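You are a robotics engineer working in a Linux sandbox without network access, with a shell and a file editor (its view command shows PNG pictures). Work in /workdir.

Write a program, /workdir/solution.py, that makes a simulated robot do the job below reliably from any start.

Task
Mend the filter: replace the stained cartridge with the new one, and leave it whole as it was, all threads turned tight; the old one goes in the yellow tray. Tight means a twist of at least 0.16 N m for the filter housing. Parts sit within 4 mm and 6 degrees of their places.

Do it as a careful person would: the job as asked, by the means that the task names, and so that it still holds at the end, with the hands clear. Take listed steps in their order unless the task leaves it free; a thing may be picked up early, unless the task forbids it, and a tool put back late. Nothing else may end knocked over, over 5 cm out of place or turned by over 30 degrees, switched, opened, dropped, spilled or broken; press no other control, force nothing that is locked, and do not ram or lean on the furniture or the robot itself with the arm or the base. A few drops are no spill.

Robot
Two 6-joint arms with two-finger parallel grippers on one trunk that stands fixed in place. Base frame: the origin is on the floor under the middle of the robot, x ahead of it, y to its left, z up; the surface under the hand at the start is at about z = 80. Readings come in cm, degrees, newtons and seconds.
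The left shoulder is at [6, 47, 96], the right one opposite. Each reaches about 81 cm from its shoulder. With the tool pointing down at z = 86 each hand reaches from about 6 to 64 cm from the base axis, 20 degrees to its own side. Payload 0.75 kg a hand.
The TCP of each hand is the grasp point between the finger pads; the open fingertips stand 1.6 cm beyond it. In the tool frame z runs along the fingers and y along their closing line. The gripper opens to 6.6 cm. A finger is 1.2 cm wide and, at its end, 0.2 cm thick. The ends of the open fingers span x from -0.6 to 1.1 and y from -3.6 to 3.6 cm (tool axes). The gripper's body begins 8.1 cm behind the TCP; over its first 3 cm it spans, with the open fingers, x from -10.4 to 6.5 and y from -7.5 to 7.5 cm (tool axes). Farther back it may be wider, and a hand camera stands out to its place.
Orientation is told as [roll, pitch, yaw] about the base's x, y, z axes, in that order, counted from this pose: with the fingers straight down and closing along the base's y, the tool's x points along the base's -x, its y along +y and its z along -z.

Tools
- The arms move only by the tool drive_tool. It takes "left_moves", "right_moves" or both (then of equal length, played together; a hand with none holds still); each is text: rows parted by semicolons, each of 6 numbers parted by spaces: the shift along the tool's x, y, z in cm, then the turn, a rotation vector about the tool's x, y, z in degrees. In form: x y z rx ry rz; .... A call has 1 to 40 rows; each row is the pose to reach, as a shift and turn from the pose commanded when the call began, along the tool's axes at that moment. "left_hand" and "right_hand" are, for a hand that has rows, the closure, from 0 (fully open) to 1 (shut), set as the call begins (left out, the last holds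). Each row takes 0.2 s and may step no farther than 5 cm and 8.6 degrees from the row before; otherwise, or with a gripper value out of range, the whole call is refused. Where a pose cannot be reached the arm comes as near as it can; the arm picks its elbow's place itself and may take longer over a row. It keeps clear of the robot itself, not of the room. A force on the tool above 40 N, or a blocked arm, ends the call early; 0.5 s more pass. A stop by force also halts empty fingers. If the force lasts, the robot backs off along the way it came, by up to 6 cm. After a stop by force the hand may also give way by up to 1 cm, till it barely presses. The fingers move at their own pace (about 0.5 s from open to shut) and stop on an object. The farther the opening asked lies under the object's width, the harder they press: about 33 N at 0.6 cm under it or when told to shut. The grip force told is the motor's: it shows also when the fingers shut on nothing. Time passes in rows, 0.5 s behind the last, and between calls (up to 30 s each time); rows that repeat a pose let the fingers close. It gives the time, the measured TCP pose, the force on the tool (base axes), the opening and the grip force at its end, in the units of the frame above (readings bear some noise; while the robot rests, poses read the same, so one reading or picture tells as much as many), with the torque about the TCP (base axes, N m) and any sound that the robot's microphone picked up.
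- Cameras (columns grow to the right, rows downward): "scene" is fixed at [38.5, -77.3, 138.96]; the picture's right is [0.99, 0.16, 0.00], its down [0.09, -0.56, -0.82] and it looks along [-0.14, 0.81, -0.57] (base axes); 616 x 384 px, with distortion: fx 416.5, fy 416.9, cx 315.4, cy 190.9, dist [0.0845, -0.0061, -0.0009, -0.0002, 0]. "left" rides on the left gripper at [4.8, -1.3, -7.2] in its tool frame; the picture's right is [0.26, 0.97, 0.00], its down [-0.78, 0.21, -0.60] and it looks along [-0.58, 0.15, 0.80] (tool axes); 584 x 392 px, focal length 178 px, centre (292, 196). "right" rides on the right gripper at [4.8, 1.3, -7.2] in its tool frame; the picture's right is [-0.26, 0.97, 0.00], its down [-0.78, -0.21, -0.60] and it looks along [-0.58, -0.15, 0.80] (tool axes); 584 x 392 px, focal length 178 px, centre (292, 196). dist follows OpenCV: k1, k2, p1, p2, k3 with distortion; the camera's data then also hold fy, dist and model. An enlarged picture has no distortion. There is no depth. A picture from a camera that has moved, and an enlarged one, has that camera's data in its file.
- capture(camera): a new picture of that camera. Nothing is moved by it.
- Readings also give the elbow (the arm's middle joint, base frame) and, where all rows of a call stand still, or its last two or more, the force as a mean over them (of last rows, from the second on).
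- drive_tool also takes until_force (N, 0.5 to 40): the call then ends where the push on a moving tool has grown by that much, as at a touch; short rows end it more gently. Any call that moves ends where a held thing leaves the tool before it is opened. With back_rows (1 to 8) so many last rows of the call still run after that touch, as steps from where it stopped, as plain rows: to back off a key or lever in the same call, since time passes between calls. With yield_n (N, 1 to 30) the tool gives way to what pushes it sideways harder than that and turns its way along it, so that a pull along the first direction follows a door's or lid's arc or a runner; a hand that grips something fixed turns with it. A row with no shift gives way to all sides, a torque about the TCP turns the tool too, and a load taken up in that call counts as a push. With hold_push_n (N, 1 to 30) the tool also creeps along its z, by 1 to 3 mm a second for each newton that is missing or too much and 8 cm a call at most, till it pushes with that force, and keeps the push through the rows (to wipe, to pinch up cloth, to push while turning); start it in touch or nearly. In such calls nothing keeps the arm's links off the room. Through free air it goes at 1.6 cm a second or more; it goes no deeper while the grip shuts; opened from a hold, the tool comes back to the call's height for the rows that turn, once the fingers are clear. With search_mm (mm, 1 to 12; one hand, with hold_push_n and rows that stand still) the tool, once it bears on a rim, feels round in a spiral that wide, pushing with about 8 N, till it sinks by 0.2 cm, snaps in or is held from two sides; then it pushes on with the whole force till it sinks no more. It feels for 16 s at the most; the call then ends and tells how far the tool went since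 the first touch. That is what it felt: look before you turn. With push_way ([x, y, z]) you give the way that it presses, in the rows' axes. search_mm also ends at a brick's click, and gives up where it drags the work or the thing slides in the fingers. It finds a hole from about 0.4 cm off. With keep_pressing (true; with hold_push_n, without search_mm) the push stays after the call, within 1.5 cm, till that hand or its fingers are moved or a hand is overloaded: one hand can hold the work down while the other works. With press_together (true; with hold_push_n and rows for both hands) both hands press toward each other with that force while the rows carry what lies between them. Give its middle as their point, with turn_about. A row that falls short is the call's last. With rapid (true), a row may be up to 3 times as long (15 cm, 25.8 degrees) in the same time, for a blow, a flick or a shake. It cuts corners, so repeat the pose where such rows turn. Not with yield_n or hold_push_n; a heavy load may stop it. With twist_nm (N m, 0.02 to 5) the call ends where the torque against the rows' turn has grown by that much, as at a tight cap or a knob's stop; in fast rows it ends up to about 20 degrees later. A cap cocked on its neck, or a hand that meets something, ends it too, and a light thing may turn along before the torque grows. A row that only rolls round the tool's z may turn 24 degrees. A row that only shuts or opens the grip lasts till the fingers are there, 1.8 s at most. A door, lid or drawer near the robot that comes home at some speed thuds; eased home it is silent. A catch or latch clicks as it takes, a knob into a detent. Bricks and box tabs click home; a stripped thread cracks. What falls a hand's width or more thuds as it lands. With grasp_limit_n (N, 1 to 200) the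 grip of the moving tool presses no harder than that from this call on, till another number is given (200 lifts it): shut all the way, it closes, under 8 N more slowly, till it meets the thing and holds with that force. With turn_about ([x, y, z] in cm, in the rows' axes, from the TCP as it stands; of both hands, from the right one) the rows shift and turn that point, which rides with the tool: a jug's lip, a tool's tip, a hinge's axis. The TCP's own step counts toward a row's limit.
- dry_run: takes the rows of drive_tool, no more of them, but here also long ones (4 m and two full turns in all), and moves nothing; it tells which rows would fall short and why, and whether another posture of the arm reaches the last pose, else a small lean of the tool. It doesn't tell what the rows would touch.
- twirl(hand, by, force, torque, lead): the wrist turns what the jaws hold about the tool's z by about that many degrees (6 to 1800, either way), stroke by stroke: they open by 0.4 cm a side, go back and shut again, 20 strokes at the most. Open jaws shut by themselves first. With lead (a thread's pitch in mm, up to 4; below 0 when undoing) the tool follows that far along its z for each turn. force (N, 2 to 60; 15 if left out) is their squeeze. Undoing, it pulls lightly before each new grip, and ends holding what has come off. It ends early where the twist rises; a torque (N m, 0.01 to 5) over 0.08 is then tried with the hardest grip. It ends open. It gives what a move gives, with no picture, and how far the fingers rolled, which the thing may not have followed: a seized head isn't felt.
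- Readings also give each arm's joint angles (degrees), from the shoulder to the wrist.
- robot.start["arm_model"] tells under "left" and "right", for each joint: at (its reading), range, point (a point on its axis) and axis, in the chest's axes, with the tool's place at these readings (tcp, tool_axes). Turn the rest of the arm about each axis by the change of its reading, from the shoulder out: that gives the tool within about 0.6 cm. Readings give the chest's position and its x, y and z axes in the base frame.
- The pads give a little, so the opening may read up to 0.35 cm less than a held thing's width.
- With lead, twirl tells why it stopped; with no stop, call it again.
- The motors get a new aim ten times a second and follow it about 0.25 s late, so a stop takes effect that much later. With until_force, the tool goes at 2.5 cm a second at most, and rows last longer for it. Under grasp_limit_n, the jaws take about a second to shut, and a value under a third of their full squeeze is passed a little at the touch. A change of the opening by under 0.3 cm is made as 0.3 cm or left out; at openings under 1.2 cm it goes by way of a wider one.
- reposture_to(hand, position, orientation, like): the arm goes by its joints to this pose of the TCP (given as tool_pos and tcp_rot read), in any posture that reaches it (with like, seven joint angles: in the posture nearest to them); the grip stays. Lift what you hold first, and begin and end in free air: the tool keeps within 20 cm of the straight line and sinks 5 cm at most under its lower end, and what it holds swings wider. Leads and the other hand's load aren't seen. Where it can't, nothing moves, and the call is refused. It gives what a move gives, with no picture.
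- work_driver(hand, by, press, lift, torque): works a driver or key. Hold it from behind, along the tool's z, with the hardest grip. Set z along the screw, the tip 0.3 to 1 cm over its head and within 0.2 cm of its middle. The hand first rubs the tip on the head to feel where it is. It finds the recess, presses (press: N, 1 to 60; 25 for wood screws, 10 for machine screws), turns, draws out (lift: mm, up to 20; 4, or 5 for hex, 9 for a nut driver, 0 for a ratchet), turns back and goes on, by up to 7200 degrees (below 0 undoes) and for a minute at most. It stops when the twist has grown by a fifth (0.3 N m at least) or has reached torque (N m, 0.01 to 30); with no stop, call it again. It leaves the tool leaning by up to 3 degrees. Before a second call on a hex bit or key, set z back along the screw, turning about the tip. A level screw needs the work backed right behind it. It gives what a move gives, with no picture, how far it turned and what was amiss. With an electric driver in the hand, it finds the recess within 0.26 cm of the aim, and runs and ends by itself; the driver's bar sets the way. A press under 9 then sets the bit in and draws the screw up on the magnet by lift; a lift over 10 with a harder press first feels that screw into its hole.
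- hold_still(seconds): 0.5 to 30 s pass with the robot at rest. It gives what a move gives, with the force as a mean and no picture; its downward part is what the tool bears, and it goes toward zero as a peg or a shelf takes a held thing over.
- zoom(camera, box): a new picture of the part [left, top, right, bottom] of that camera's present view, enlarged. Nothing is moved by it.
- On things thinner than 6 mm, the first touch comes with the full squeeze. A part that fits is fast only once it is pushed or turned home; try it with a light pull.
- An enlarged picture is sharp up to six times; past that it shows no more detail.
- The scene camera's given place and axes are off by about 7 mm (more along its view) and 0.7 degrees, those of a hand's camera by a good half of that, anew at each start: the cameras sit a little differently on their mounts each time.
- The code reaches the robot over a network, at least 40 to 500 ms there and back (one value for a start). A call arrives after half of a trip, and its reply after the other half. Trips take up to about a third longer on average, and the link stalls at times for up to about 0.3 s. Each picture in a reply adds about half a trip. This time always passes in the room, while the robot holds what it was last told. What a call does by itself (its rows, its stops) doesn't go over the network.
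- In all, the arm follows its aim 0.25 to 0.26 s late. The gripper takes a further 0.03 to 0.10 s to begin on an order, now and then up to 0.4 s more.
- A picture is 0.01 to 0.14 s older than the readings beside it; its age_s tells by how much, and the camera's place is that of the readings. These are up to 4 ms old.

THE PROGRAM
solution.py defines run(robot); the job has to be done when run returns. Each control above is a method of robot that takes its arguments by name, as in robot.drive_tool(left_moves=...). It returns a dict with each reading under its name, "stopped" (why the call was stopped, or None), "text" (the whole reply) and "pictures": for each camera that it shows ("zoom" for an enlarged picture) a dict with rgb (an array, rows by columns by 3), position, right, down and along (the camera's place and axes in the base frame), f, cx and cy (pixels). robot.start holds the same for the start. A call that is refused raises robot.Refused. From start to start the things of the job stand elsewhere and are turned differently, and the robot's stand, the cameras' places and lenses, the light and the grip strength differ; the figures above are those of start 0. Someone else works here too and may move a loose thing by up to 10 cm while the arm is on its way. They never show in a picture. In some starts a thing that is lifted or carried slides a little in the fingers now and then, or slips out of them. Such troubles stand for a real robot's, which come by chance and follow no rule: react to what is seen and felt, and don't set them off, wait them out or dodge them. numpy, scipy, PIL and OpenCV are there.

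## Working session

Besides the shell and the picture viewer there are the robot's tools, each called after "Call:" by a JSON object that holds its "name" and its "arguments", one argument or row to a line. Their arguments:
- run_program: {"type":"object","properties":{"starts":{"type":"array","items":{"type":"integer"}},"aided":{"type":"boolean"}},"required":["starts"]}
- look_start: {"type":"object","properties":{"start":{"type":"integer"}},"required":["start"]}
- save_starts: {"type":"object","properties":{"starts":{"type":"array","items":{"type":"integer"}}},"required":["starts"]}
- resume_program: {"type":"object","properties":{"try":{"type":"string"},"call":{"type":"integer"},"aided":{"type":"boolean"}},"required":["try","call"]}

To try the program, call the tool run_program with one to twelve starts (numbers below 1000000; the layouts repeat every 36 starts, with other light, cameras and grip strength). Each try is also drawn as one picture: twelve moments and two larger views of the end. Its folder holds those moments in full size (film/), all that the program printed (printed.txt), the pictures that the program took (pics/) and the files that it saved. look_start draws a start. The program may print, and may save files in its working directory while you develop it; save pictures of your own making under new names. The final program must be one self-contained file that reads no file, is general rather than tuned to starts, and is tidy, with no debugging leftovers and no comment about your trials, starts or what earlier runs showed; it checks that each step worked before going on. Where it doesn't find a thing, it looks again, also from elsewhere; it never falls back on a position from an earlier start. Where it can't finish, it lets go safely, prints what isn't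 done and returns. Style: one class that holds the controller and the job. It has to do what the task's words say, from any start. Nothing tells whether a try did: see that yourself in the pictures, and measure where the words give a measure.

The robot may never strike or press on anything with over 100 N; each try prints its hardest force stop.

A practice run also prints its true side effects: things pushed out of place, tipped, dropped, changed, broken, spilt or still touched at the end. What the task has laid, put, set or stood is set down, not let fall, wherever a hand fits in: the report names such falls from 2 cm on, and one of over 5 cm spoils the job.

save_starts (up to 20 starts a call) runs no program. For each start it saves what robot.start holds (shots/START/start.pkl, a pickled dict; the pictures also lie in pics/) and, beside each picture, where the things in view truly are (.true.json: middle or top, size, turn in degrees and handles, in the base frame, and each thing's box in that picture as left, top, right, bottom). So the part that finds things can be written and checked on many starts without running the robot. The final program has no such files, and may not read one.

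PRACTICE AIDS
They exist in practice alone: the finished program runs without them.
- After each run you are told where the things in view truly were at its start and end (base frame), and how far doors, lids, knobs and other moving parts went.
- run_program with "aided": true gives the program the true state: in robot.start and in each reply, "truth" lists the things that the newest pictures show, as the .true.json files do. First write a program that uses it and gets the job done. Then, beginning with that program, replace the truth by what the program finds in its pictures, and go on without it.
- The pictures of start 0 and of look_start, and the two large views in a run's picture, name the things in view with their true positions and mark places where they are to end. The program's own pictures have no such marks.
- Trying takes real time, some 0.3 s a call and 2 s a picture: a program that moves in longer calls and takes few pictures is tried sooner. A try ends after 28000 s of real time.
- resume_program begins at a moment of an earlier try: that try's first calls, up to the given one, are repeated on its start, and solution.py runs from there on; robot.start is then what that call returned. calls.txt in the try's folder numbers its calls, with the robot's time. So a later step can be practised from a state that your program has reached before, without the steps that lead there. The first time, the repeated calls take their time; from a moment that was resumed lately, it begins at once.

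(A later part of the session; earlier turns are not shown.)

View /workdir/runs/041_start14404/film.png

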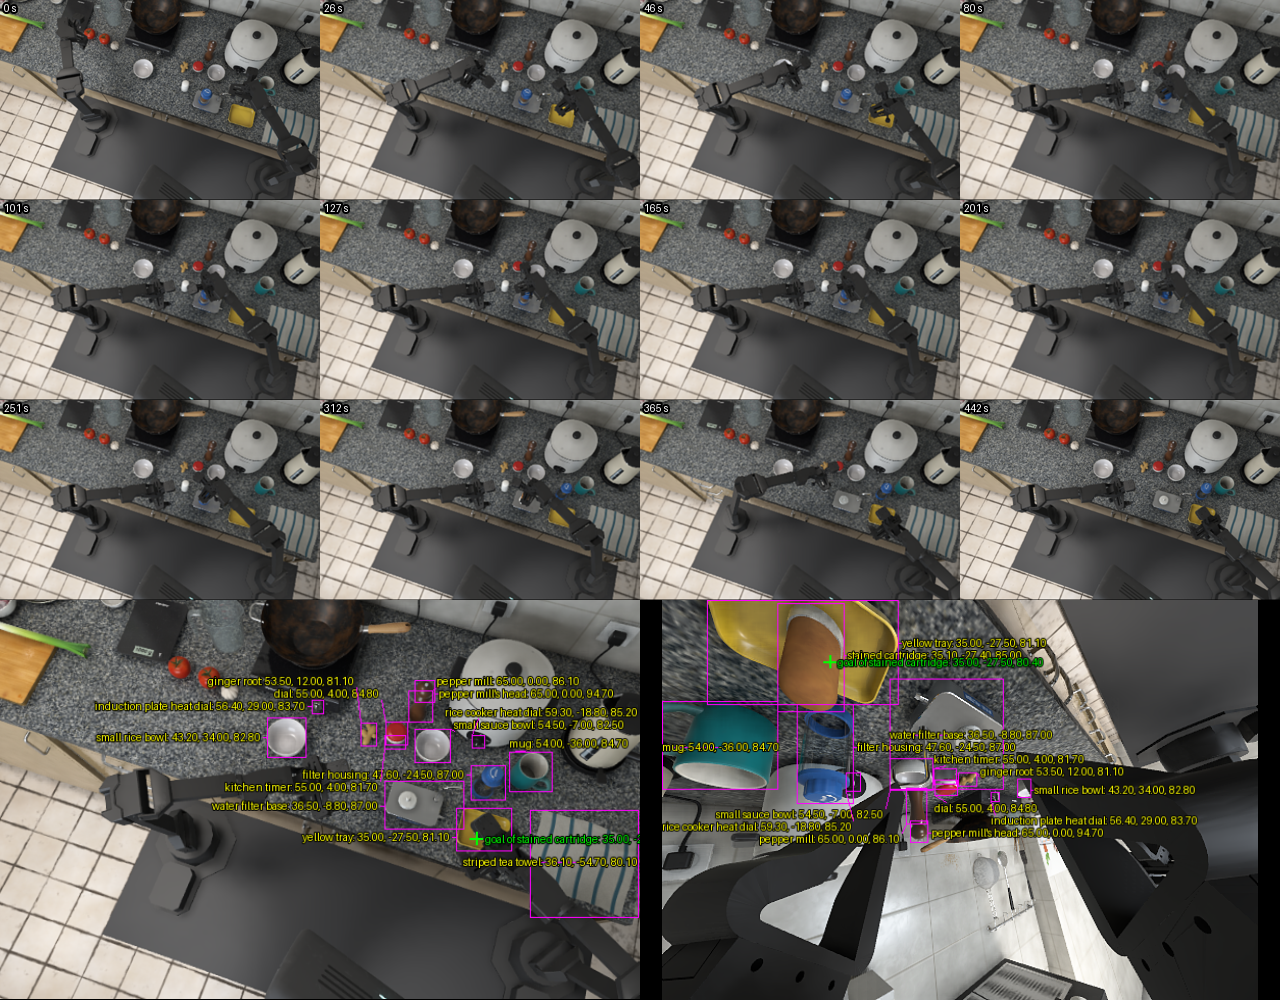

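```bash
cd /workdir && sed -n 205,230p runs/041_start14404/calls.txt; ls runs/041_start14404/pics | grep png | tail -50; ls runs/041_start14404/film
```

```text
205 363.1 s drive_tool
206 363.3 s zoom
207 363.6 s capture
208 364.1 s capture
209 364.9 s zoom
210 366.7 s drive_tool
211 368.0 s drive_tool
212 369.2 s drive_tool
213 370.5 s drive_tool
214 371.9 s drive_tool
215 373.2 s drive_tool
216 374.6 s drive_tool
217 377.8 s drive_tool
218 379.4 s drive_tool
219 380.5 s drive_tool
220 382.2 s drive_tool
221 384.3 s drive_tool
222 384.4 s zoom
223 384.8 s capture
224 385.3 s zoom
225 387.6 s drive_tool
226 388.8 s drive_tool
227 390.9 s drive_tool
228 392.2 s drive_tool
229 393.5 s drive_tool
230 393.7 s zoom
198_zoom.png
207_zoom.png
208_zoom.png
209_right.png
214_zoom.png
215_zoom.png
216_right.png
219_zoom.png
220_zoom.png
221_right.png
233_zoom.png
234_zoom.png
235_right.png
236_zoom.png
241_zoom.png
242_left.png
243_right.png
244_zoom.png
259_zoom.png
260_left.png
261_zoom.png
267_zoom.png
268_left.png
269_zoom.png
270_zoom.png
271_zoom.png
272_left.png
273_right.png
275_zoom.png
276_left.png
277_zoom.png
278_zoom.png
279_zoom.png
280_left.png
281_right.png
285_zoom.png
286_left.png
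287_zoom.png
288_right.png
289_zoom.png
290_zoom.png
291_left.png
292_right.png
296_zoom.png
297_left.png
298_right.png
299_zoom.png
300_zoom.png
301_left.png
302_right.png
00_0s.png
01_26s.png
02_46s.png
03_80s.png
04_101s.png
05_127s.png
06_165s.png
07_201s.png
08_251s.png
09_312s.png
10_365s.png
11_442s.png
```

```bash
cd /workdir && cat src/d_job.py
```

```text
# ---------------------------------------------------------------- the job

class FilterMender:
    """Works with one hand at a time while the other one watches.

    The arms' readings are off by degrees, so every picture is first placed on a chart of the counter's grain.
    That tells where the cameras, the hands and the parts truly are; all poses here are in the chart's frame."""

    def __init__(self, robot):
        self.robot = robot
        self.arms = [make_arm(robot.start, hand) for hand in ('left', 'right')]
        self.scene = make_view(robot.start['pictures']['scene'], False)
        self.housing, self.old, self.new, self.tray, self.boss, self.plate = make_parts()
        self.chart = self.bare = self.front_edge = self.tight_height = None
        self.clutter = np.zeros((0, 4))
        self.note(robot.start)

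    def run(self):
        steps = [('find the filter, the new cartridge and the tray', self.survey),
                 ('unscrew the housing and set it aside', self.take_housing_off),
                 ('put the stained cartridge in the tray', lambda: self.transfer(self.old, self.tray_place)),
                 ('fit the new cartridge', lambda: self.transfer(self.new, self.cartridge_seat)),
                 ('put the housing back', self.put_housing_back),
                 ('screw the housing tight', lambda: self.persist(self.screw_tight))]
        try:
            while steps:
                steps[0][1]()
                steps.pop(0)
            print('The filter is mended.')
        except Exception as trouble:
            print(f'Stopped: {trouble}. Not done: ' + '; '.join(name for name, _ in steps) + '.')
        for arm in self.arms:
            try:
                self.let_go(arm)
                self.watch(arm, self.seat() if self.plate.pose else MIDDLE)
            except (InterruptedError, self.robot.Refused) as trouble:
                print(f'The {arm.hand} hand could not withdraw: {trouble}.')

    def persist(self, action, *arguments):
        """Do something; if it is interrupted, let go and begin again."""
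        for _ in range(3):
            try:
                return action(*arguments)
            except InterruptedError as trouble:
                self.recover(trouble)
        return action(*arguments)

    def recover(self, trouble):
        print(f'Trying again: {trouble}.')
        for arm in self.arms:
            with suppress(InterruptedError):
                self.let_go(arm)

    # ------------------------------------------------------------ moving

    def note(self, reply):
        for arm in self.arms:
            pose = read_pose(reply, arm.hand)
            arm.angles = solve(arm, pose, np.array(reply[arm.hand + '_joint angles'], float)[JOINTS])
            arm.width = reply[arm.hand + '_gripper_width']
            arm.twist = reply[arm.hand + '_ft_torque'] @ pose[1][:, 2]

    def tool(self, arm):
        return true_tool(arm, arm.angles, arm.errors)

    def send(self, arm, aims, **options):
        """Aim the joints at these angles, one row each; rows that would be too long are split."""
        rows = []
        for before, after in zip([arm.aim] + aims, aims):
            shift, swing = between(chain(arm, before)[0], chain(arm, after)[0])
            count = int(max(np.linalg.norm(shift) / 4.5, np.linalg.norm(turn_vector(swing)) / 7.5)) + 1
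            rows += list(np.linspace(before, after, count + 1)[1:])
        while rows:
            batch, rows, origin = rows[:22], rows[22:], chain(arm, arm.aim)[0]
            steps = [between(origin, chain(arm, aim)[0]) for aim in batch]
            text = '; '.join(' '.join(f'{value:.4f}' for value in (*shift, *turn_vector(swing)))
                             for shift, swing in steps)
            reply = self.robot.drive_tool(**{arm.hand + '_moves': text}, **options)
            self.note(reply)
            arm.aim = arm.angles if reply['stopped'] else batch[-1]
            if reply['stopped']:
                raise InterruptedError(reply['stopped'])
            if 'out of reach' in reply['text']:
                with suppress(self.robot.Refused):
                    self.reset_aim(arm)
                raise InterruptedError(f'the {arm.hand} hand falls short')

    def reset_aim(self, arm):
        """Rows count from the commanded pose, which no reading tells; this makes it a known one."""
        pos, rot = chain(arm, arm.angles)[0]
        orientation = Rotation.from_matrix(rot @ TOOL_DOWN).as_euler('xyz', degrees=True)
        arm.aim = arm.angles
        self.note(self.robot.reposture_to(hand=arm.hand, position=pos.tolist(), orientation=orientation.tolist(),
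                                          like=np.insert(arm.angles, 2, 0).tolist()))

    def drive(self, arm, poses, free=False, **options):
        """Lead the hand through true poses, each moving joint aimed ahead by its lag; in free air, learn the lags."""
        path = [arm.angles]
        for pose in poses:
            path.append(true_angles(arm, pose, path[-1]))
        reached, way, aims = arm.angles, np.zeros(6), []
        for angles in path[1:]:
            moved = np.abs(angles - reached) > JOINT_GRAIN
            way = np.where(moved, np.sign(angles - reached), way)
            reached = np.where(moved, angles, reached)
            aims.append(angles + np.choose(way.astype(int) + 1, [arm.lag[0], arm.lag.mean(0), arm.lag[1]]))
        self.send(arm, aims + [aims[-1], path[-1] + arm.lag.mean(0)], **options)
        if free:
            lag = arm.lag + 0.35 * np.array([way < 0, way > 0]) * np.clip(path[-1] - arm.angles, -0.6, 0.6)
            arm.lag = np.clip(lag, LAG - LAG_DOUBT, LAG + LAG_DOUBT)

    def go(self, arm, pose, within=0.1, pace=1.0):
        """Glide to a pose through free air and close in on it; a held part is placed by its foot."""
        self.drive(arm, glide(arm, self.tool(arm), pose, pace), free=True)
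        point = arm.hold if arm.load else (np.zeros(3), UPRIGHT)
        for attempt in range(16):
            off = np.linalg.norm((join(pose, point)[0] - join(self.tool(arm), point)[0]) * [1, 1, 0.6])
            if off < within * (1 + attempt / 12):
                return
            if attempt > 3 and off > 1.2:
                raise InterruptedError(f'the {arm.hand} hand does not get where it should')
            self.drive(arm, [pose], free=True)

    def travel(self, arm, pose, within=0.2):
        """Go to a pose, over the top of things if it is not straight above or below."""
        here = self.tool(arm)
        if np.linalg.norm((pose[0] - here[0])[:2]) > 2 or np.linalg.norm(turn_vector(pose[1] @ here[1].T)) > 15:
            height = self.safe_height(arm, glide(arm, here, pose)) if arm.load else TRAVEL_HEIGHT
            for end in (here, pose):
                if end[0][2] < height - 0.5:
                    self.go(arm, raised(end, height - end[0][2]) if arm.load else overhead(arm, end), within=0.6)
        self.go(arm, pose, within)

    def sink(self, arm, pose, press):
        """Lower the load in short steps to about a pose, till the aim lies by press under where it is held up."""
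        pos, rot = pose
        for height in np.arange(self.tool(arm)[0][2] - pos[2] - 0.35, -4.0, -0.35):
            self.drive(arm, [(pos + (height + 0.15) * UP, rot), (pos + height * UP, rot)])
            if self.tool(arm)[0][2] - pos[2] - height > press:
                break
        self.relax(arm)
        deeper = max(0.0, pos[2] - self.tool(arm)[0][2])
        arm.hold = between(self.tool(arm), raised(self.held(arm), deeper))

    def relax(self, arm):
        """Aim the joints at where they are, so that the hand presses on nothing."""
        self.send(arm, [arm.angles + arm.lag.mean(0)] * 2)

    def jaws(self, arm, closure):
        self.send(arm, [arm.aim], **{arm.hand + '_hand': closure})

    def grip(self, arm, width):
        self.jaws(arm, 1.0)
        if abs(arm.width - width) > 0.5:
            raise InterruptedError(f'the {arm.hand} fingers did not close on their part')

    def let_go(self, arm):
        """Set down what the hand still holds where it came from, open the fingers and rise clear."""
        for _ in range(3):
            if arm.load and arm.width > 2:
                with suppress(InterruptedError):
                    self.travel(arm, raised(arm.origin, max(self.tool(arm)[0][2] - arm.origin[0][2], 2)))
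                    self.sink(arm, arm.origin, 0.4)
                    break
        arm.load = None
        if arm.width < OPEN - 0.3:
            self.jaws(arm, 0.0)
        if self.tool(arm)[0][2] < TRAVEL_HEIGHT - 1:
            self.go(arm, overhead(arm, self.tool(arm)), within=0.6)

    def watch(self, arm, *sites):
        """Stand back from the nearest of the sites, with the camera on it."""
        site = min(sites, key=lambda point: np.linalg.norm(point[:2] - arm.shoulder[:2]))
        way = site[:2] - arm.shoulder[:2]
        point = arm.shoulder[:2] + unit(way) * np.clip(np.linalg.norm(way) - 20, 22, 55)
        pose = gripping(np.r_[point, TRAVEL_HEIGHT], bearing(arm, site), 35)
        if np.linalg.norm(pose[0] - self.tool(arm)[0]) > 3:
            self.let_go(arm)
            self.travel(arm, pose, within=1.0)

    def make_way(self, arm, *sites):
        """Have the other hand watch the sites where this one is to work."""
        other = self.arms[arm is self.arms[0]]
        gaps = [np.linalg.norm((point - other.shoulder)[:2]) for point in (self.tool(arm)[0], *sites)]
        if gaps[0] < min(gaps[1:]) - 2:
            self.watch(arm, *sites, self.tool(other)[0])
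        self.watch(other, *sites)

    # ------------------------------------------------------------ seeing

    def picture(self, arm, picture):
        """A picture as a view. That of a hand's camera also tells where the arm has come to rest."""
        view = make_view(picture, arm is not None)
        if arm:
            arm.angles = solve(arm, join((view.pos, view.rot), between(arm.mount, (np.zeros(3), UPRIGHT))), arm.angles)
        return view

    def capture(self, arm):
        """A hand's picture at the pose where the arm's model puts it."""
        view = self.picture(arm, self.robot.capture(camera=arm.hand)['pictures'][arm.hand])
        return posed(view, *true_camera(arm, arm.angles, arm.errors))

    def fix(self, arm):
        """Take a hand's picture and refine the arm's model by its true pose. Tells whether that was found."""
        guess = self.capture(arm)
        view = locate(guess, self.chart, lost=False) or locate(guess, self.chart, lost=True)
        if view is not None:
            arm.fixes = [fix for fix in arm.fixes if np.abs(fix[0] - arm.angles).max() > 2] + [(arm.angles, view)]
            self.calibrate(arm)
        arm.camera, arm.camera_at = view or guess, arm.angles
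        return view is not None

    def calibrate(self, arm):
        arm.errors = least_squares(lambda errors: fix_misfit(arm, errors), arm.errors, max_nfev=8).x

    def zoom(self, arm, site, radius):
        """An enlarged picture of a site from a hand's camera or the scene's, or None if that does not face it."""
        camera = arm.camera if arm else self.scene
        centre = project(camera, site)
        if not in_picture(camera, centre):
            return None
        half = radius * camera.f[0] / ((site - camera.pos) @ camera.rot[:, 2])
        box = np.r_[np.maximum(centre - half, 0), np.minimum(centre + half, camera.rgb.shape[1::-1])]
        reply = self.robot.zoom(camera=arm.hand if arm else 'scene', box=[int(edge) for edge in box])
        view = self.picture(arm, reply['pictures']['zoom'])
        pose = camera.pos, camera.rot
        if arm:
            then, now = (true_camera(arm, angles, arm.errors) for angles in (arm.camera_at, arm.angles))
            pose = join(pose, between(then, now))
        return posed(view, *pose)

    def look(self, site=None, radius=10.0):
        """A view from each camera: of a site, or of the whole workplace."""
        views = [self.zoom(None, *((MIDDLE, 36.0) if site is None else (site, radius)))]
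        for arm in self.arms:
            wide = site is None or np.linalg.norm(site - true_camera(arm, arm.angles, arm.errors)[0]) < 2 * radius
            if wide or np.abs(arm.angles - arm.camera_at).max() > 2:
                self.fix(arm)
            views.append(arm.camera if wide else self.zoom(arm, site, radius))
        return [self.mask_fingers(view) for view in views if view is not None]

    def look_at(self, part):
        return self.look(along(part, 0.5), max(part.top / 2, part.radius) + 3)

    def mask_fingers(self, view):
        fingers = [pos + finger(arm.width, side) @ rot.T
                   for arm in self.arms for pos, rot in [self.tool(arm)] for side in (-1, 1)]
        view.hidden = [corners for corners in fingers if ((corners - view.pos) @ view.rot[:, 2]).min() > 0.5]
        return view

    def measure(self, part, guesses, views, anywhere=False, freedom=None, frame=None):
        """The pose near one of the guesses that the views bear out best, or None if they bear out none.

        A part that may be anywhere has to show well in two views."""
        fits, in_place = [], PROOF_OF_BOSS if part is self.boss else PROOF_IN_PLACE
        for guess in guesses:
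            slack = freedom or (part.freedom if upright(guess) else [1.5, 1.5, 0.7, 6, 6, 15])
            pose, shares = fit_part(part, guess, views, slack, 1.5 if anywhere else 0.8, frame)
            second, best = np.sort(np.r_[0, shares])[-2:]
            needed = self.proof_needed(part, pose) if anywhere else in_place
            if best + second > needed and (second > 0.4 or not anywhere):
                fits.append((sum(shares), pose))
        return max(fits, key=lambda fit: fit[0])[1] if fits else None

    def proof_needed(self, part, pose):
        """How well two views must show a part in a pose: better amid clutter; none will do where it cannot rest."""
        if self.front_edge is None:
            return PROOF
        point = pose[0] if upright(pose) else pose[0] + part.top / 2 * pose[1][:, 2] - part.radius * UP
        from_base = distances(point[None], self.base_posts()).min()
        lowest = PLATE_TOP if from_base < -1 else COUNTER
        highest = PLATE_TOP if from_base < (12 if upright(pose) else 3) else COUNTER
        on_counter = point[0] >= self.front_edge and np.linalg.norm(point - MIDDLE) <= 48
        if not (on_counter and lowest - 0.7 < point[2] < highest + 2):
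            return np.inf
        return PROOF + 0.4 * (distances(point[None], self.clutter).min(initial=0) < -0.5)

    def search(self, part, views):
        """A part's pose anywhere in the views, or None.

        White hardly stands out from the plate, so for a white part on it all places near the last one are tried."""
        guesses = []
        if part.colour == 'white' and part.pose and on_seat(part):
            guesses = [(part.pose[0] + [x, y, 0], UPRIGHT) for x, y in product(range(-12, 13, 2), repeat=2)]
< truncated lines 287-536 >
...ad, None
        part.pose = self.held(arm)
        self.jaws(arm, 0.0)
        pose = self.tool(arm)
        self.go(arm, raised(pose, summit(part) + 3.2 - (pose[0] + PAD_DEPTH * pose[1][:, 2])[2]), within=0.5, pace=0.3)
        self.find(part)

    def pick(self, arm, part, heading, lean):
        """From above a part, grip it and lift it clear. Tells whether it came away."""
        foot = part.pose[0]
        pose = gripping(foot + part.grip * UP, heading, lean, part.depth)
        tips = (pose[0] + 1.6 * pose[1][:, 2])[2] - foot[2]
        self.go(arm, raised(pose, part.shoulder + 1 - tips), pace=0.6)
        self.take(arm, part, pose)
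        self.drive(arm, glide(arm, arm.origin, raised(arm.origin, 1), 0.4))
        seated = foot[2] > PLATE_TOP - 1
        if part is self.housing and seated and self.tool(arm)[0][2] < arm.origin[0][2] + 0.3:
            self.let_go(arm)
            return False
        top = self.safe_height(arm, [arm.origin]) - arm.origin[0][2]
        for rise in np.r_[np.arange(3.0, top - 1 if seated else 0, 2.0), top]:
            self.drive(arm, glide(arm, self.tool(arm), raised(arm.origin, rise), 0.4), free=True)
        self.check_hold(arm)
        return True

    def carry(self, arm, part, goal, lean):
        """Bring the held part above its goal and look at both again. Gives the heading and the height left to go."""
        for _ in range(6):
            foot = goal(arm, None)
            heading = self.approach(arm, part, foot, lean)[1]
            pose = self.holding(arm, foot, heading, lean)
            rise = self.safe_height(arm, [pose]) - pose[0][2]
            self.travel(arm, raised(pose, rise))
            views = self.look(foot + (rise + part.top) / 2 * UP, (rise + part.top) / 2 + 4)
            self.check_hold(arm, views)
            high_enough = self.held(arm)[0][2] > foot[2] + rise - 1.3
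            if high_enough and np.linalg.norm(goal(arm, views) - foot) < 1.5:
                return heading, rise
        raise InterruptedError(f'the place for the {part.name} does not stay where it is')

    def put(self, arm, part, goal, lean):
        """Set the held part down at its goal, trying a little aside if it meets a rim. Tells if it stands there."""
        for aside in 0.25 * np.array([(0, 0, 0), (-1, 0, 0), (1, 0, 0), (0, 1, 0), (0, -1, 0)]):
            heading, rise = self.carry(arm, part, goal, lean)
            foot = goal(arm, None) + aside
            seated = foot[2] > PLATE_TOP
            gap = SPIGOT_TOP + 0.6 - foot[2] if part is self.new else 1.2
            for height in np.linspace(gap, rise - 0.7, 5 if seated and part is self.housing else 1)[::-1]:
                self.go(arm, self.holding(arm, foot + height * UP, heading, lean), within=0.15, pace=0.6)
            self.check_hold(arm)
            self.go(arm, self.holding(arm, foot + gap * UP, heading, lean), within=0.08 if seated else 0.3)
            self.sink(arm, self.holding(arm, foot, heading, lean), 0.8 if part is self.new else 0.4)
            if self.held(arm)[0][2] < foot[2] + 0.8:
                self.release(arm)
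                off = part.pose[0] - foot
                return upright(part.pose) and np.linalg.norm(off[:2]) < 2.0 and abs(off[2]) < (0.35 if seated else 1.0)
        raise InterruptedError(f'the {part.name} does not go down')

    def transfer(self, part, goal):
        """Take a part to its goal; goal(arm, views) gives the place of its foot, anew if it is given views.

        Tells whether it got there; it does not if it is the housing and hangs on its thread."""
        seen = True
        for _ in range(12):
            try:
                if not seen:
                    self.find(part)
                    seen = True
                if not upright(part.pose):
                    if part is self.old and self.lies_in_tray(part):
                        return True
                    self.rescue(part)
                    continue
                arm, lean = self.choose(part, goal)
                heading = self.approach(arm, part, part.pose[0], lean)[1]
                self.make_way(arm, part.pose[0], goal(arm, None))
                if not self.hover(arm, part, heading, lean):
                    continue
                if not self.pick(arm, part, heading, lean):
                    return False
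                if self.put(arm, part, goal, lean):
                    return True
            except InterruptedError as trouble:
                self.recover(trouble)
                seen = False
        raise RuntimeError(f'the {part.name} does not get to its place')

    # ------------------------------------------------------------ parts that have fallen over

    def lies_in_tray(self, part):
        ends = (np.array([along(part, 0), along(part, 1)]) - self.tray.pose[0]) @ self.tray.pose[1]
        return (np.abs(ends) < [6.5, 5.3, 3.8]).all()

    def rescue_effort(self, arm, pose, posts):
        """As effort, but better not over the clutter at all, for its height is only a guess."""
        if max(strain(arm, pose), strain(arm, raised(pose, 6))) > 1.15:
            return np.inf
        return effort(arm, pose, posts, 6) + effort(arm, pose, self.clutter + [0, 0, 0, 12], 6) / 8

    def standing_ends(self, part, spots, posts):
        """For each grip that can stand a lying part up, the cost and the tool's pose of the best place to do so."""
        ends = {}
        for (k, arm), (side, lean) in product(enumerate(self.arms), SIDE_GRIPS[:4]):
            poses = [gripping(spot + SIDE_GRIP * part.top * UP, bearing(arm, spot) + aside, lean + 90 * side)
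                     for spot in spots for aside in (-120, -100, -80, -55, -30, 0, 30, 55, 80, 100, 120)]
            ends[k, (side, lean)] = cheapest((self.rescue_effort(arm, pose, posts), pose) for pose in poses)
        return ends

    def better_places(self, part, spots, posts, ends):
        """Poses in which a part could lie, each with the cost of standing it up from there."""
        places = []
        for spot, azimuth in product(spots, range(0, 360, 30)):
            pose = spot + part.radius * UP - SIDE_GRIP * part.top * lying(azimuth)[:, 2], lying(azimuth)
            if distances(pose[0] + np.outer([0.1, 0.9], part.top * pose[1][:, 2]), posts).min() > part.radius:
                cost = min(ends[k, grip][0] + self.rescue_effort(self.arms[k], side_grip(part, pose, *grip), posts)
                           for k, grip in ends)
                places.append((cost, pose))
        return [place for place in places if place[0] < 400]

    def plan_rescue(self, part):
        """The arm, its grip and its last pose that best stand a lying part up, or else lay it down to suit that.

        The stained cartridge is simply laid in the tray."""
        posts, ends = self.posts(part), {}
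        if part is self.old:
            middle, posts = self.tray_place(None, None) + part.radius * UP, self.posts(part, self.tray.pose[0])
            axes = [lying(turn_vector(self.tray.pose[1])[2] + yaw) for yaw in (-25, 0, 25, 155, 180, 205)]
            places = [(0, (middle - SIDE_GRIP * part.top * rot[:, 2], rot)) for rot in axes]
        else:
            spots = CHART_POINTS[::32, ::32].reshape(-1, 3)
            spots = spots[(spots[:, 0] > self.front_edge + 8) & (np.linalg.norm(spots - self.seat(), axis=1) < 35)]
            spots = spots[distances(spots, posts).min(1) > part.radius + 1.5]
            ends = self.standing_ends(part, spots, posts)
            places = self.better_places(part, spots, posts, ends)
        ways, tilt = [], np.degrees(np.arcsin(part.pose[1][2, 2]))
        for (k, arm), (side, lean) in product(enumerate(self.arms), SIDE_GRIPS):
            start = side_grip(part, part.pose, side, lean + side * tilt)
            cost = self.rescue_effort(arm, start, self.posts(part))
            if cost < np.inf:
                lays = [(60 + later + self.rescue_effort(arm, end, posts), end)
                        for later, pose in places for end in [side_grip(part, pose, side, lean)]]
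                for more, end in (cheapest(lays), ends.get((k, (side, lean)), (np.inf, None))):
                    if more < np.inf and max(strain(arm, raised(pose, 12)) for pose in glide(arm, start, end)) < 1.2:
                        ways.append((cost + more, (arm, side, lean + side * tilt, end)))
        if not ways:
            raise RuntimeError(f'the {part.name} has fallen out of reach')
        return cheapest(ways)[1]

    def rescue(self, part):
        """Lay the stained cartridge in the tray, or bring another part a step nearer to standing on the counter."""
        print(f'The {part.name} lies on its side; picking it up.')
        arm, side, lean, end = self.plan_rescue(part)
        start = side_grip(part, part.pose, side, lean)
        self.make_way(arm, start[0], wrist(arm, start), end[0], wrist(arm, end))
        if self.hover(arm, part, heading_and_lean(start[1])[0], lean):
            self.take(arm, part, side_grip(part, part.pose, side, lean))
            self.travel(arm, raised(end, 3))
            if upright(self.held(arm)):
                self.check_hold(arm)
                end = self.holding(arm, np.r_[self.held(arm)[0][:2], COUNTER], *heading_and_lean(end[1]))
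            self.go(arm, raised(end, 1.2), within=0.3)
            self.sink(arm, end, 0.4)
            self.release(arm)

    # ------------------------------------------------------------ the thread

    def take_knob(self):
        """Bring the open fingers round the housing's knob. Gives the arm, its lean and its sweep to each side."""
        for _ in range(4):
            foot = self.housing.pose[0]
            arm = min(self.arms, key=lambda arm: np.linalg.norm(foot - arm.shoulder))
            knob, heading = foot + KNOB * UP, bearing(arm, foot)
            stances = [(lean, sweep) for lean in range(0, 46, 3) for sweep in (80, 60, 45, 30)
                       if strain(arm, gripping(knob + THREAD_LENGTH * UP, heading + sweep, lean)) < 1]
            if not stances:
                raise RuntimeError('the housing cannot be reached')
            lean, sweep = min(stances, key=lambda stance: stance[0] + 600 / stance[1])
            steep = next(lean + more for more in range(0, 90, 5)
                         if strain(arm, gripping(knob + 5 * UP, heading, lean + more)) < 0.9)
            self.make_way(arm, foot)
            if self.hover(arm, self.housing, heading, steep):
                self.move_seat(self.housing)
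                knob = self.housing.pose[0] + KNOB * UP
                self.go(arm, gripping(knob + 0.3 * UP, heading, steep), within=0.2, pace=0.5)
                return arm, lean, sweep
        raise RuntimeError('the housing does not stay in its place')

    def swing(self, arm, lean, start, end, pace, lift=(0, 0), **options):
        """Turn the hand about the housing's axis, between two headings counted from the arm's bearing."""
        knob = self.housing.pose[0] + KNOB * UP
        shares = eased(abs(end - start) / pace)
        ups, angles = (np.interp(shares, (0, 1), ends) for ends in (lift, (start, end)))
        poses = [gripping(knob + up * UP, bearing(arm, knob) + angle, lean) for up, angle in zip(ups, angles)]
        self.drive(arm, poses, **options)

    def regrip(self, arm, lean, start):
        """With open fingers, go back to where a stroke starts, see where the housing is now and grip its knob."""
        heading = bearing(arm, self.seat())
        now = heading_and_lean(self.tool(arm)[1], heading)[0] - heading
        self.swing(arm, lean, now, start, 7, (0.2, 0.2), free=True)
        if not self.find(self.housing):
            raise InterruptedError('the housing is not where it was')
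        self.move_seat(self.housing)
        self.go(arm, gripping(self.housing.pose[0] + KNOB * UP, heading + start, lean))
        self.grip(arm, KNOB_WIDTH)

    def unscrew(self, angle):
        """Turn the housing up in strokes, by this angle at least, and see that it has risen."""
        arm, lean, sweep = self.take_knob()
        for stroke in range(1, int(900 / sweep)):
            self.regrip(arm, lean, -sweep)
            self.tight_height = self.tight_height or self.housing.pose[0][2]
            self.swing(arm, lean, -sweep, sweep, 5)
            self.jaws(arm, 0.0)
            if 2 * sweep * stroke > angle:
                self.swing(arm, lean, sweep, 0, 7, (0.3, 0.3), free=True)
                self.find(self.housing)
                if self.housing.pose[0][2] > self.tight_height + 0.7 * THREAD_LENGTH:
                    return
        raise RuntimeError('the housing does not come loose')

    def take_housing_off(self):
        for angle in (360 * THREAD_LENGTH / THREAD_PITCH + 70, 180, 360):
            self.persist(self.unscrew, angle)
            self.old.pose = self.seated_pose(self.old)
            self.find(self.new)
            self.find(self.tray)
            if self.transfer(self.housing, self.parking_place):
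                return
        raise RuntimeError('the housing does not come off its thread')

    def put_housing_back(self):
        """If this goes wrong, set the housing down and see that the cartridge is seated before trying again."""
        for _ in range(2):
            try:
                return self.transfer(self.housing, self.housing_seat)
            except RuntimeError as trouble:
                self.recover(trouble)
            self.new.pose = self.seated_pose(self.new)
            self.find(self.new)
            if not on_seat(self.new):
                self.transfer(self.new, self.cartridge_seat)
        return self.transfer(self.housing, self.housing_seat)

    def screw_tight(self):
        """Turn the housing down in strokes; near its seat go in small steps and read the twist after each."""
        arm, lean, sweep = self.take_knob()
        to_go, peak = 360 * THREAD_LENGTH / THREAD_PITCH, 0.0
        for _ in range(int(900 / sweep)):
            self.regrip(arm, lean, sweep)
            to_go = min(to_go, 360 * (self.housing.pose[0][2] - self.tight_height) / THREAD_PITCH)
            at, twist = sweep, 0.0
            while at > -sweep and twist < TIGHT:
                end = max(-sweep, at - max(to_go - 110, np.interp(peak, (0.1, 0.27), (8, 2))))
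                self.swing(arm, lean, at, end, 5, [-0.1 - (sweep - angle) * THREAD_PITCH / 360 for angle in (at, end)])
                twist = (twist - 2 * arm.twist / np.cos(np.radians(lean))) / 3
                at, to_go, peak = end, to_go - (at - end), max(peak, twist)
            self.relax(arm)
            self.jaws(arm, 0.0)
            if twist >= TIGHT:
                self.find(self.housing)
                if self.housing.pose[0][2] < self.tight_height + 0.15:
                    print(f'The housing is down on its seat, tightened with about {twist:.2f} N m.')
                    return
        raise RuntimeError('the housing does not get tight')


def run(robot):
    FilterMender(robot).run()
```

```bash
cd /workdir && cat sheet.py | head -30; P=runs/041_start14404/pics; python sheet.py /tmp/s1.png 3 0.7 $P/241_zoom.png $P/242_left.png $P/243_right.png $P/259_zoom.png $P/260_left.png $P/261_zoom.png $P/267_zoom.png $P/268_left.png $P/269_zoom.png $P/270_zoom.png $P/272_left.png $P/273_right.png
```

```text
import cv2,glob,sys,numpy as np,os
# usage: sheet.py out cols scale files...
out,cols,sc=sys.argv[1],int(sys.argv[2]),float(sys.argv[3]); ims=[]
for f in sys.argv[4:]:
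    a=cv2.imread(f); c=np.zeros((392,616,3),np.uint8)
    if a.shape[0]>392 or a.shape[1]>616:
        k=min(392/a.shape[0],616/a.shape[1]); a=cv2.resize(a,None,fx=k,fy=k,interpolation=cv2.INTER_AREA)
    c[:a.shape[0],:a.shape[1]]=a[:392,:616]
    c=cv2.resize(c,None,fx=sc,fy=sc,interpolation=cv2.INTER_AREA)
    cv2.putText(c,os.path.basename(f)[:-4],(3,14),0,0.5,(0,255,255),1); ims.append(c)
while len(ims)%cols: ims.append(ims[0]*0)
cv2.imwrite(out,np.vstack([np.hstack(ims[i:i+cols]) for i in range(0,len(ims),cols)]))
```

View /tmp/s1.png

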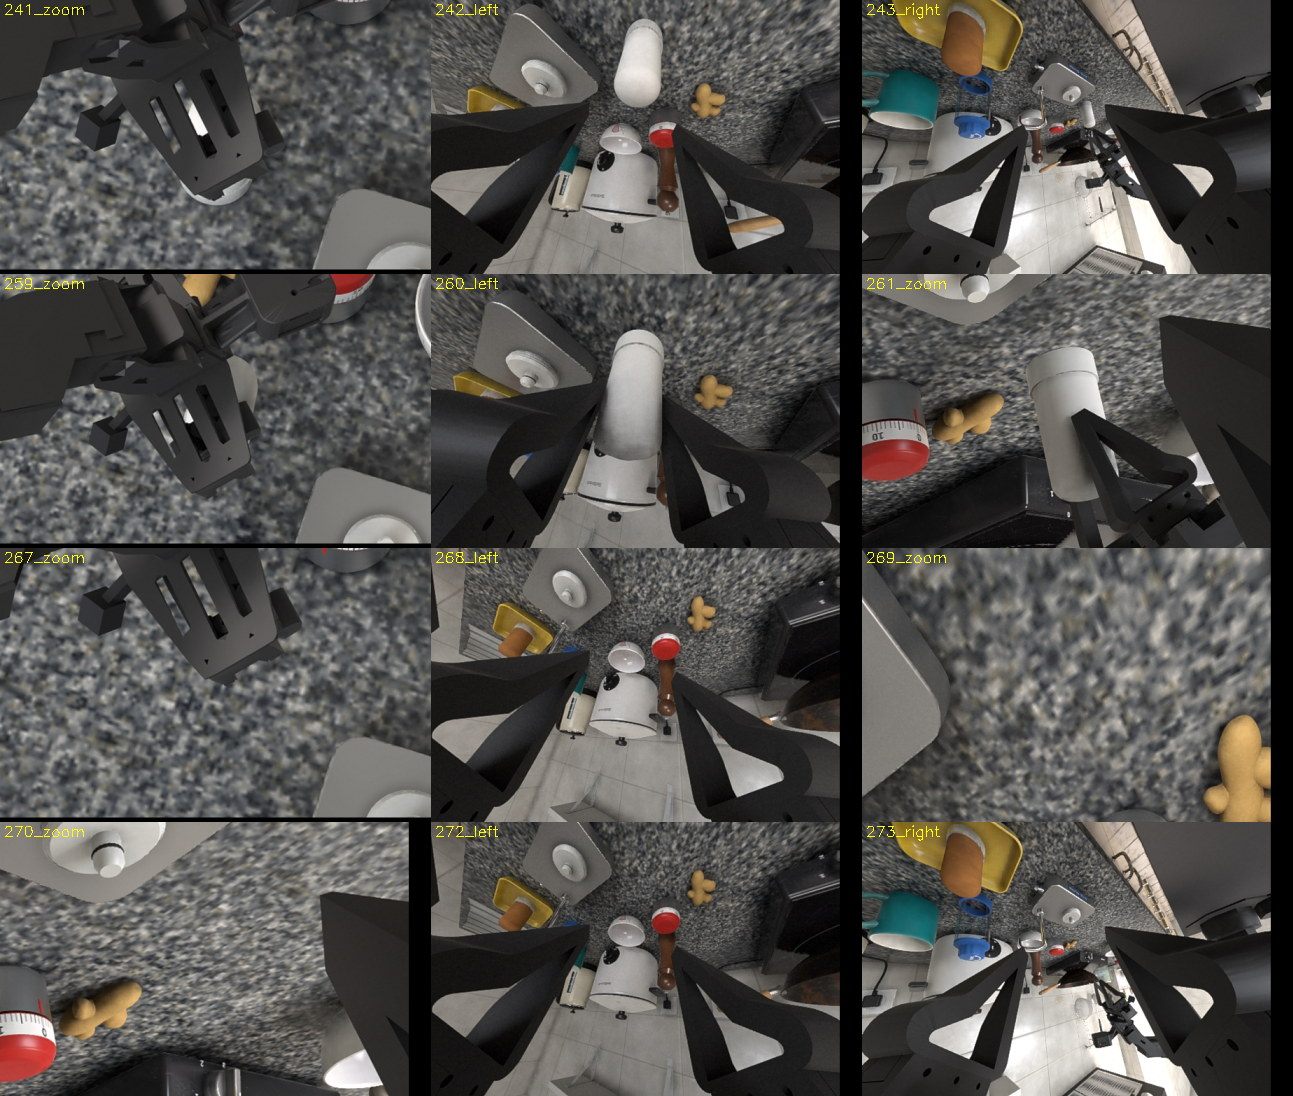

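```bash
cd /workdir && sed -n 283,540p src/d_job.py
```

```text
        White hardly stands out from the plate, so for a white part on it all places near the last one are tried."""
        guesses = []
        if part.colour == 'white' and part.pose and on_seat(part):
            guesses = [(part.pose[0] + [x, y, 0], UPRIGHT) for x, y in product(range(-12, 13, 2), repeat=2)]
        if part is self.tray:
            places = likely_places(part, views, [(COUNTER, UPRIGHT)], 3)
            guesses = [(pos, turn([0, 0, yaw])) for pos, _ in places for yaw in (0, 45, 90, 135)]
        elif part is not self.boss:
            guesses += likely_places(part, views, [(COUNTER, UPRIGHT), (PLATE_TOP + part.rest, UPRIGHT)])
            if self.tight_height:
                guesses += self.fallen_places(part, views)
        return self.measure(part, guesses, views, anywhere=True)

    def fallen_places(self, part, views):
        """Where a part that slipped from the fingers may have come to rest: on its seat, or lying somewhere."""
        stances = [(level + part.radius, lying(azimuth))
                   for level in (COUNTER, PLATE_TOP) for azimuth in range(0, 360, 15)]
        places = [(self.proof_needed(part, pose), pose) for pose in likely_places(part, views, stances, 300)]
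        return [self.seated_pose(part),
                *[pose for proof, pose in places if proof == PROOF][:12],
                *[pose for proof, pose in places if PROOF < proof < np.inf][:6]]

    def confirm(self, part, views=None):
        """A part's pose if it is about where it was last seen, else None."""
        if part.pose is None:
            return self.search(part, views) if views else None
        guesses = [straightened(part.pose)] if upright(part.pose) else [part.pose, reversed_ends(part)]
        return self.measure(part, guesses, views or self.look_at(part))

    def find(self, part, views=None):
        """Bring a part's pose up to date: look where it was, then everywhere, then from elsewhere.

        Tells whether it was about where it had been, with the hands left as they were."""
        before, pose = part.pose, views and self.confirm(part, views)
        for aside in (None, 0, 18, -18):
            if aside is not None:
                self.look_from_elsewhere(aside)
            pose = pose or self.confirm(part) or self.search(part, self.look())
            if pose:
                part.pose = pose
                return aside is None and before is not None and np.linalg.norm(pose[0] - before[0]) < 1.0
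        raise RuntimeError(f'the {part.name} is nowhere to be seen')

    def look_from_elsewhere(self, aside):
        site = (self.seat() if self.plate.pose else MIDDLE) + [0, aside, 0]
        busy = [self.tool(arm)[0] for arm in self.arms if arm.load]
        for arm in sorted(self.arms, key=lambda arm: -aside * arm.shoulder[1]):
            if not arm.load:
                self.watch(arm, site, *busy)

    def survey(self):
        """Chart the counter from several poses of both hands, learn the arms' errors and find the parts."""
        rounds = [((33, 27, 107), 35, 0), ((30, 22, 107), -105, 0), ((37, 24, 105), -50, 30), ((30, 22, 106), -35, 10)]
        shots = []
        for arm in self.arms:
            self.reset_aim(arm)
        for number, (point, heading, lean) in enumerate(rounds):
            for arm, side in zip(self.arms, (1, -1)):
                self.travel(arm, gripping(np.array(point) * [1.0, side, 1.0], heading * side, lean), within=1.0)
            if number == 0:
                overview = self.zoom(None, MIDDLE, 32.0)
            shots += [(arm, arm.angles, self.mask_fingers(self.capture(arm))) for arm in self.arms]
        views, placed = [overview], []
        for _ in range(2):
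            for shot in [shot for shot in shots if not any(shot is done for done in placed)]:
                view = locate(shot[2], draw_chart(views), lost=True)
                if view is not None:
                    views.append(view)
                    placed.append(shot)
        if any(sum(shot[0] is arm for shot in placed) < 2 for arm in self.arms):
            raise RuntimeError('the hands\' cameras do not find their place over the counter')
        for _ in range(2):
            views = adjust(views, [overview] + [shot[2] for shot in placed], [(0.7, 0.5)] + [(0.8, 4.0)] * len(placed))
        self.adopt(views, placed)
        self.find(self.housing, views)
        for arm in self.arms:
            self.watch(arm, self.housing.pose[0])
            if self.fix(arm):
                views.append(self.mask_fingers(arm.camera))
                placed.append((arm, arm.angles, arm.camera))
        scale = self.true_scale()
        views = [rescaled(view, scale) for view in views]
        self.adopt(views, placed)
        self.bare = bare_counter(views)
        self.find(self.new, views)
        self.find(self.tray, views)
        foot = np.r_[self.housing.pose[0][:2], PLATE_TOP]
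        yaw = min(range(0, 360, 5), key=lambda yaw: room_at(
            self.bare, foot + 0.9 * self.plate.pieces[0] @ turn([0, 0, yaw]).T).mean())
        self.plate.pose = fit_part(self.plate, (foot, turn([0, 0, yaw])), views, self.plate.freedom, 1.5)[0]
        width = self.bare.mean(1)
        self.front_edge = CHART_ORIGIN[0] + CELL * np.argmax(width > 0.3 * width.max())
        cells = CHART_POINTS[::16, ::16][self.bare[::16, ::16] == 0]
        cells = cells[(cells[:, 0] > self.front_edge + 3) & (distances(cells, self.posts()).min(1) > 3.5)]
        self.clutter = np.c_[cells[:, :2], np.tile([2.0, CLUTTER_TOP], (len(cells), 1))]

    def true_scale(self):
        """By how much the chart has to be stretched for the housing to stand at its known height."""
        self.find(self.housing)
        views, scale = self.look_at(self.housing), 1.0
        height = np.mean([arm.camera.pos[2] for arm in self.arms]) - COUNTER + 5
        for _ in range(5):
            self.housing.pose = fit_part(self.housing, self.housing.pose, [rescaled(view, scale) for view in views],
                                         self.housing.freedom, 0.5)[0]
            scale = np.clip(scale + (PLATE_TOP - self.housing.pose[0][2]) / height, 0.95, 1.05)
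        return scale

    def adopt(self, views, shots):
        """Take these views, the scene camera's first, as the reference that later pictures are placed by."""
        self.chart = draw_chart(views)
        self.scene = posed(self.scene, views[0].pos, views[0].rot)
        for arm in self.arms:
            arm.fixes = [(shot[1], view) for shot, view in zip(shots, views[1:]) if shot[0] is arm]
            arm.camera_at, arm.camera = arm.fixes[-1]
            self.calibrate(arm)
            self.calibrate(arm)

    def seat(self):
        return self.plate.pose[0]

    def seated_pose(self, part):
        return self.seat() + part.rest * UP, UPRIGHT

    def move_seat(self, part):
        """The base is loose, so its place follows from whatever was last seen on it."""
        if not on_seat(part):
            raise RuntimeError(f'the {part.name} is no longer on the base')
        foot, axes = np.r_[part.pose[0][:2], PLATE_TOP], self.plate.pose[1]
        if np.linalg.norm(foot - self.seat()) > 2:
            guesses = [(foot, turn([0, 0, yaw]) @ axes) for yaw in range(-60, 61, 20)]
            axes = (self.measure(self.plate, guesses, self.look(foot, 14.0), anywhere=True) or self.plate.pose)[1]
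        self.plate.pose = foot, axes

    # ------------------------------------------------------------ planning

    def base_posts(self):
        seat, axes = self.plate.pose
        return np.c_[seat[:2] + BASE_POSTS[:, :2] @ axes[:2, :2].T, BASE_POSTS[:, 2:]]

    def posts(self, without=None, around=None):
        """What is in the way, as upright posts, leaving out a part and whatever stands right at a point."""
        posts = [[*along(part, share)[:2], part.radius, summit(part)] for share in (0.2, 0.5, 0.8)
                 for part in (self.housing, self.old, self.new) if part is not without and part.pose]
        posts.append([*self.tray.pose[0][:2], 7.0, summit(self.tray)])
        posts = np.r_[posts, self.base_posts(), self.clutter]
        return posts if around is None else posts[np.linalg.norm(posts[:, :2] - around[:2], axis=1) > 1]

    def safe_height(self, arm, poses):
        """The least height of the TCP at which, in all these poses, the hand and its load pass over everything."""
        posts, heights = self.posts(arm.load), []
        shape = np.r_[FINGERS, PALM, arm.hold[0] + arm.load.points @ arm.hold[1].T]
        for pos, rot in poses:
            points = np.r_[pos[:2], 0] + shape @ rot.T
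            ground = np.where(distances(points, posts) < ROOM, posts[:, 3], COUNTER + 0.5).max(1)
            heights.append((ground + HEADROOM - points[:, 2]).max())
        return max(heights)

    def approach(self, arm, part, foot, lean):
        """The cost and the heading of the best way to hold a part at a place and at carrying height above it."""
        posts, point, rise = self.posts(part, foot), foot + part.grip * UP, CARRY_HEIGHT - foot[2]
        headings = bearing(arm, foot) + np.array([0, 15, -15, 30, -30, 50, -50, 70, -70])
        return min((effort(arm, gripping(point, heading, lean, part.depth), posts, rise), heading)
                   for heading in headings)

    def choose(self, part, goal):
        """The arm and the lean of its fingers that suit both ends of a part's way."""
        ends = [(part.pose[0], goal(arm, None)) for arm in self.arms]
        cost, k, lean = min((lean + sum(self.approach(arm, part, foot, lean)[0] for foot in ends[k]), k, lean)
                            for k, arm in enumerate(self.arms) for lean in range(0, 61, 5))
        if cost > 400:
            raise RuntimeError(f'the {part.name} cannot be reached')
        return self.arms[k], lean

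    def parking_place(self, arm, views):
        """A bare spot of the counter near the filter, on the arm's side and out of everything's way."""
        cells = CHART_POINTS[::4, ::4].reshape(-1, 3)

        def distance(point):
            return np.linalg.norm(cells[:, :2] - point[:2], axis=1)

        sight = unit(arm.shoulder - self.seat())
        keep_off = ((self.seat(), 14), (self.new.pose[0], 13), (self.tray.pose[0], 13), (self.base_posts()[-1], 10),
                    (self.seat() + 13 * sight, 7), ((self.seat() + self.new.pose[0]) / 2, 9))
        cost = (0.15 * distance(self.seat()) + 0.15 * distance(arm.shoulder) + 0.1 * cells[:, 0]
                + 1.5 * np.maximum(0, 6.5 - room_at(self.bare, cells)) ** 2
                + 0.3 * np.maximum(0, self.front_edge + 14 - cells[:, 0]) ** 2
                + sum(np.maximum(0, keep - distance(point)) ** 2 for point, keep in keep_off))
        return cells[np.argmin(cost)]

    def tray_place(self, arm, views):
        if views:
            self.find(self.tray, views)
        return np.r_[self.tray.pose[0][:2], TRAY_FLOOR]

    def cartridge_seat(self, arm, views):
        if views:
            pos, rot = self.held(arm)
            for view in views:
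                view.hidden = [*view.hidden, pos + self.new.points @ rot.T]
            self.boss.pose = self.seated_pose(self.boss)
            self.find(self.boss, views)
            self.move_seat(self.boss)
        return self.seated_pose(self.new)[0]

    def housing_seat(self, arm, views):
        """The housing half hides the cartridge, so a look from here counts only if it shows that the base has moved."""
        self.move_seat(self.new)
        if views and not self.find(self.new):
            self.move_seat(self.new)
        self.new.pose = self.seated_pose(self.new)
        return self.seat() + THREAD_LENGTH * UP

    # ------------------------------------------------------------ carrying parts

    def held(self, arm):
        return join(self.tool(arm), arm.hold)

    def holding(self, arm, foot, heading, lean):
        """The tool's pose that stands the held part upright on a point."""
        rot = leaning(heading, lean)
        rot = turn(np.degrees(np.cross(rot @ arm.hold[1][:, 2], UP))) @ rot
        return foot - rot @ arm.hold[0], rot

    def check_hold(self, arm, views=None):
        """See how the part sits in the fingers; it may have slid."""
        part = arm.load
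        views = views or self.look(self.held(arm)[0] + (part.top / 2 - 1) * UP, part.top / 2 + 4)
        pos, rot = self.held(arm)
        guesses = [(pos - slide * rot[:, 2], rot) for slide in np.arange(0, 4.1, 0.8)]
        frame = pos + part.grip * rot[:, 2], turn([0, 0, heading_and_lean(self.tool(arm)[1])[0]])
        pose = self.measure(part, guesses, views, freedom=[0.4, 0.2, 0.6, 1.5, 3, 0.01], frame=frame)
        if pose is None:
            raise InterruptedError(f'the {part.name} is not seen in the fingers')
        if np.linalg.norm(pose[0] - pos) > 1:
            print(f'The {part.name} has slid in the fingers.')
        arm.hold = between(self.tool(arm), pose)

    def hover(self, arm, part, heading, lean):
        """Stand above a part and look at it again. Tells whether it is still about where it was."""
        self.travel(arm, gripping(np.r_[along(part, SIDE_GRIP)[:2], summit(part) + 3.2], heading, lean))
        stayed = self.find(part)
        if not stayed and on_seat(part):
            self.move_seat(part)
        return stayed

    def take(self, arm, part, pose):
        self.go(arm, pose, within=0.15, pace=0.3)
        self.grip(arm, part.width)
        self.relax(arm)
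        arm.load, arm.origin, arm.hold = part, self.tool(arm), between(self.tool(arm), part.pose)

    def release(self, arm):
        """Open the fingers, draw them off the part that has been set down and see how it stands."""
        part, arm.load = arm.load, None
        part.pose = self.held(arm)
        self.jaws(arm, 0.0)
        pose = self.tool(arm)
        self.go(arm, raised(pose, summit(part) + 3.2 - (pose[0] + PAD_DEPTH * pose[1][:, 2])[2]), within=0.5, pace=0.3)
```

```bash
cd /workdir && P=runs/041_start14404/pics; python sheet.py /tmp/s2.png 2 1.0 $P/271_zoom.png runs/041_start14404/film/11_442s.png $P/276_left.png $P/280_left.png $P/291_left.png $P/301_left.png; ls runs/041_start14404/pics | wc -l; cat $P/267_zoom.json | head -30
```

```text
228
{"position": [-13.61, 0.52, 227.07], "right": [0.3252, -0.9457, 0.0], "down": [-0.8979, -0.3088, -0.3137], "along": [0.2966, 0.102, -0.9495], "f": 3850.2, "cx": 4.9, "cy": 398.9, "age_s": 0.048}
```

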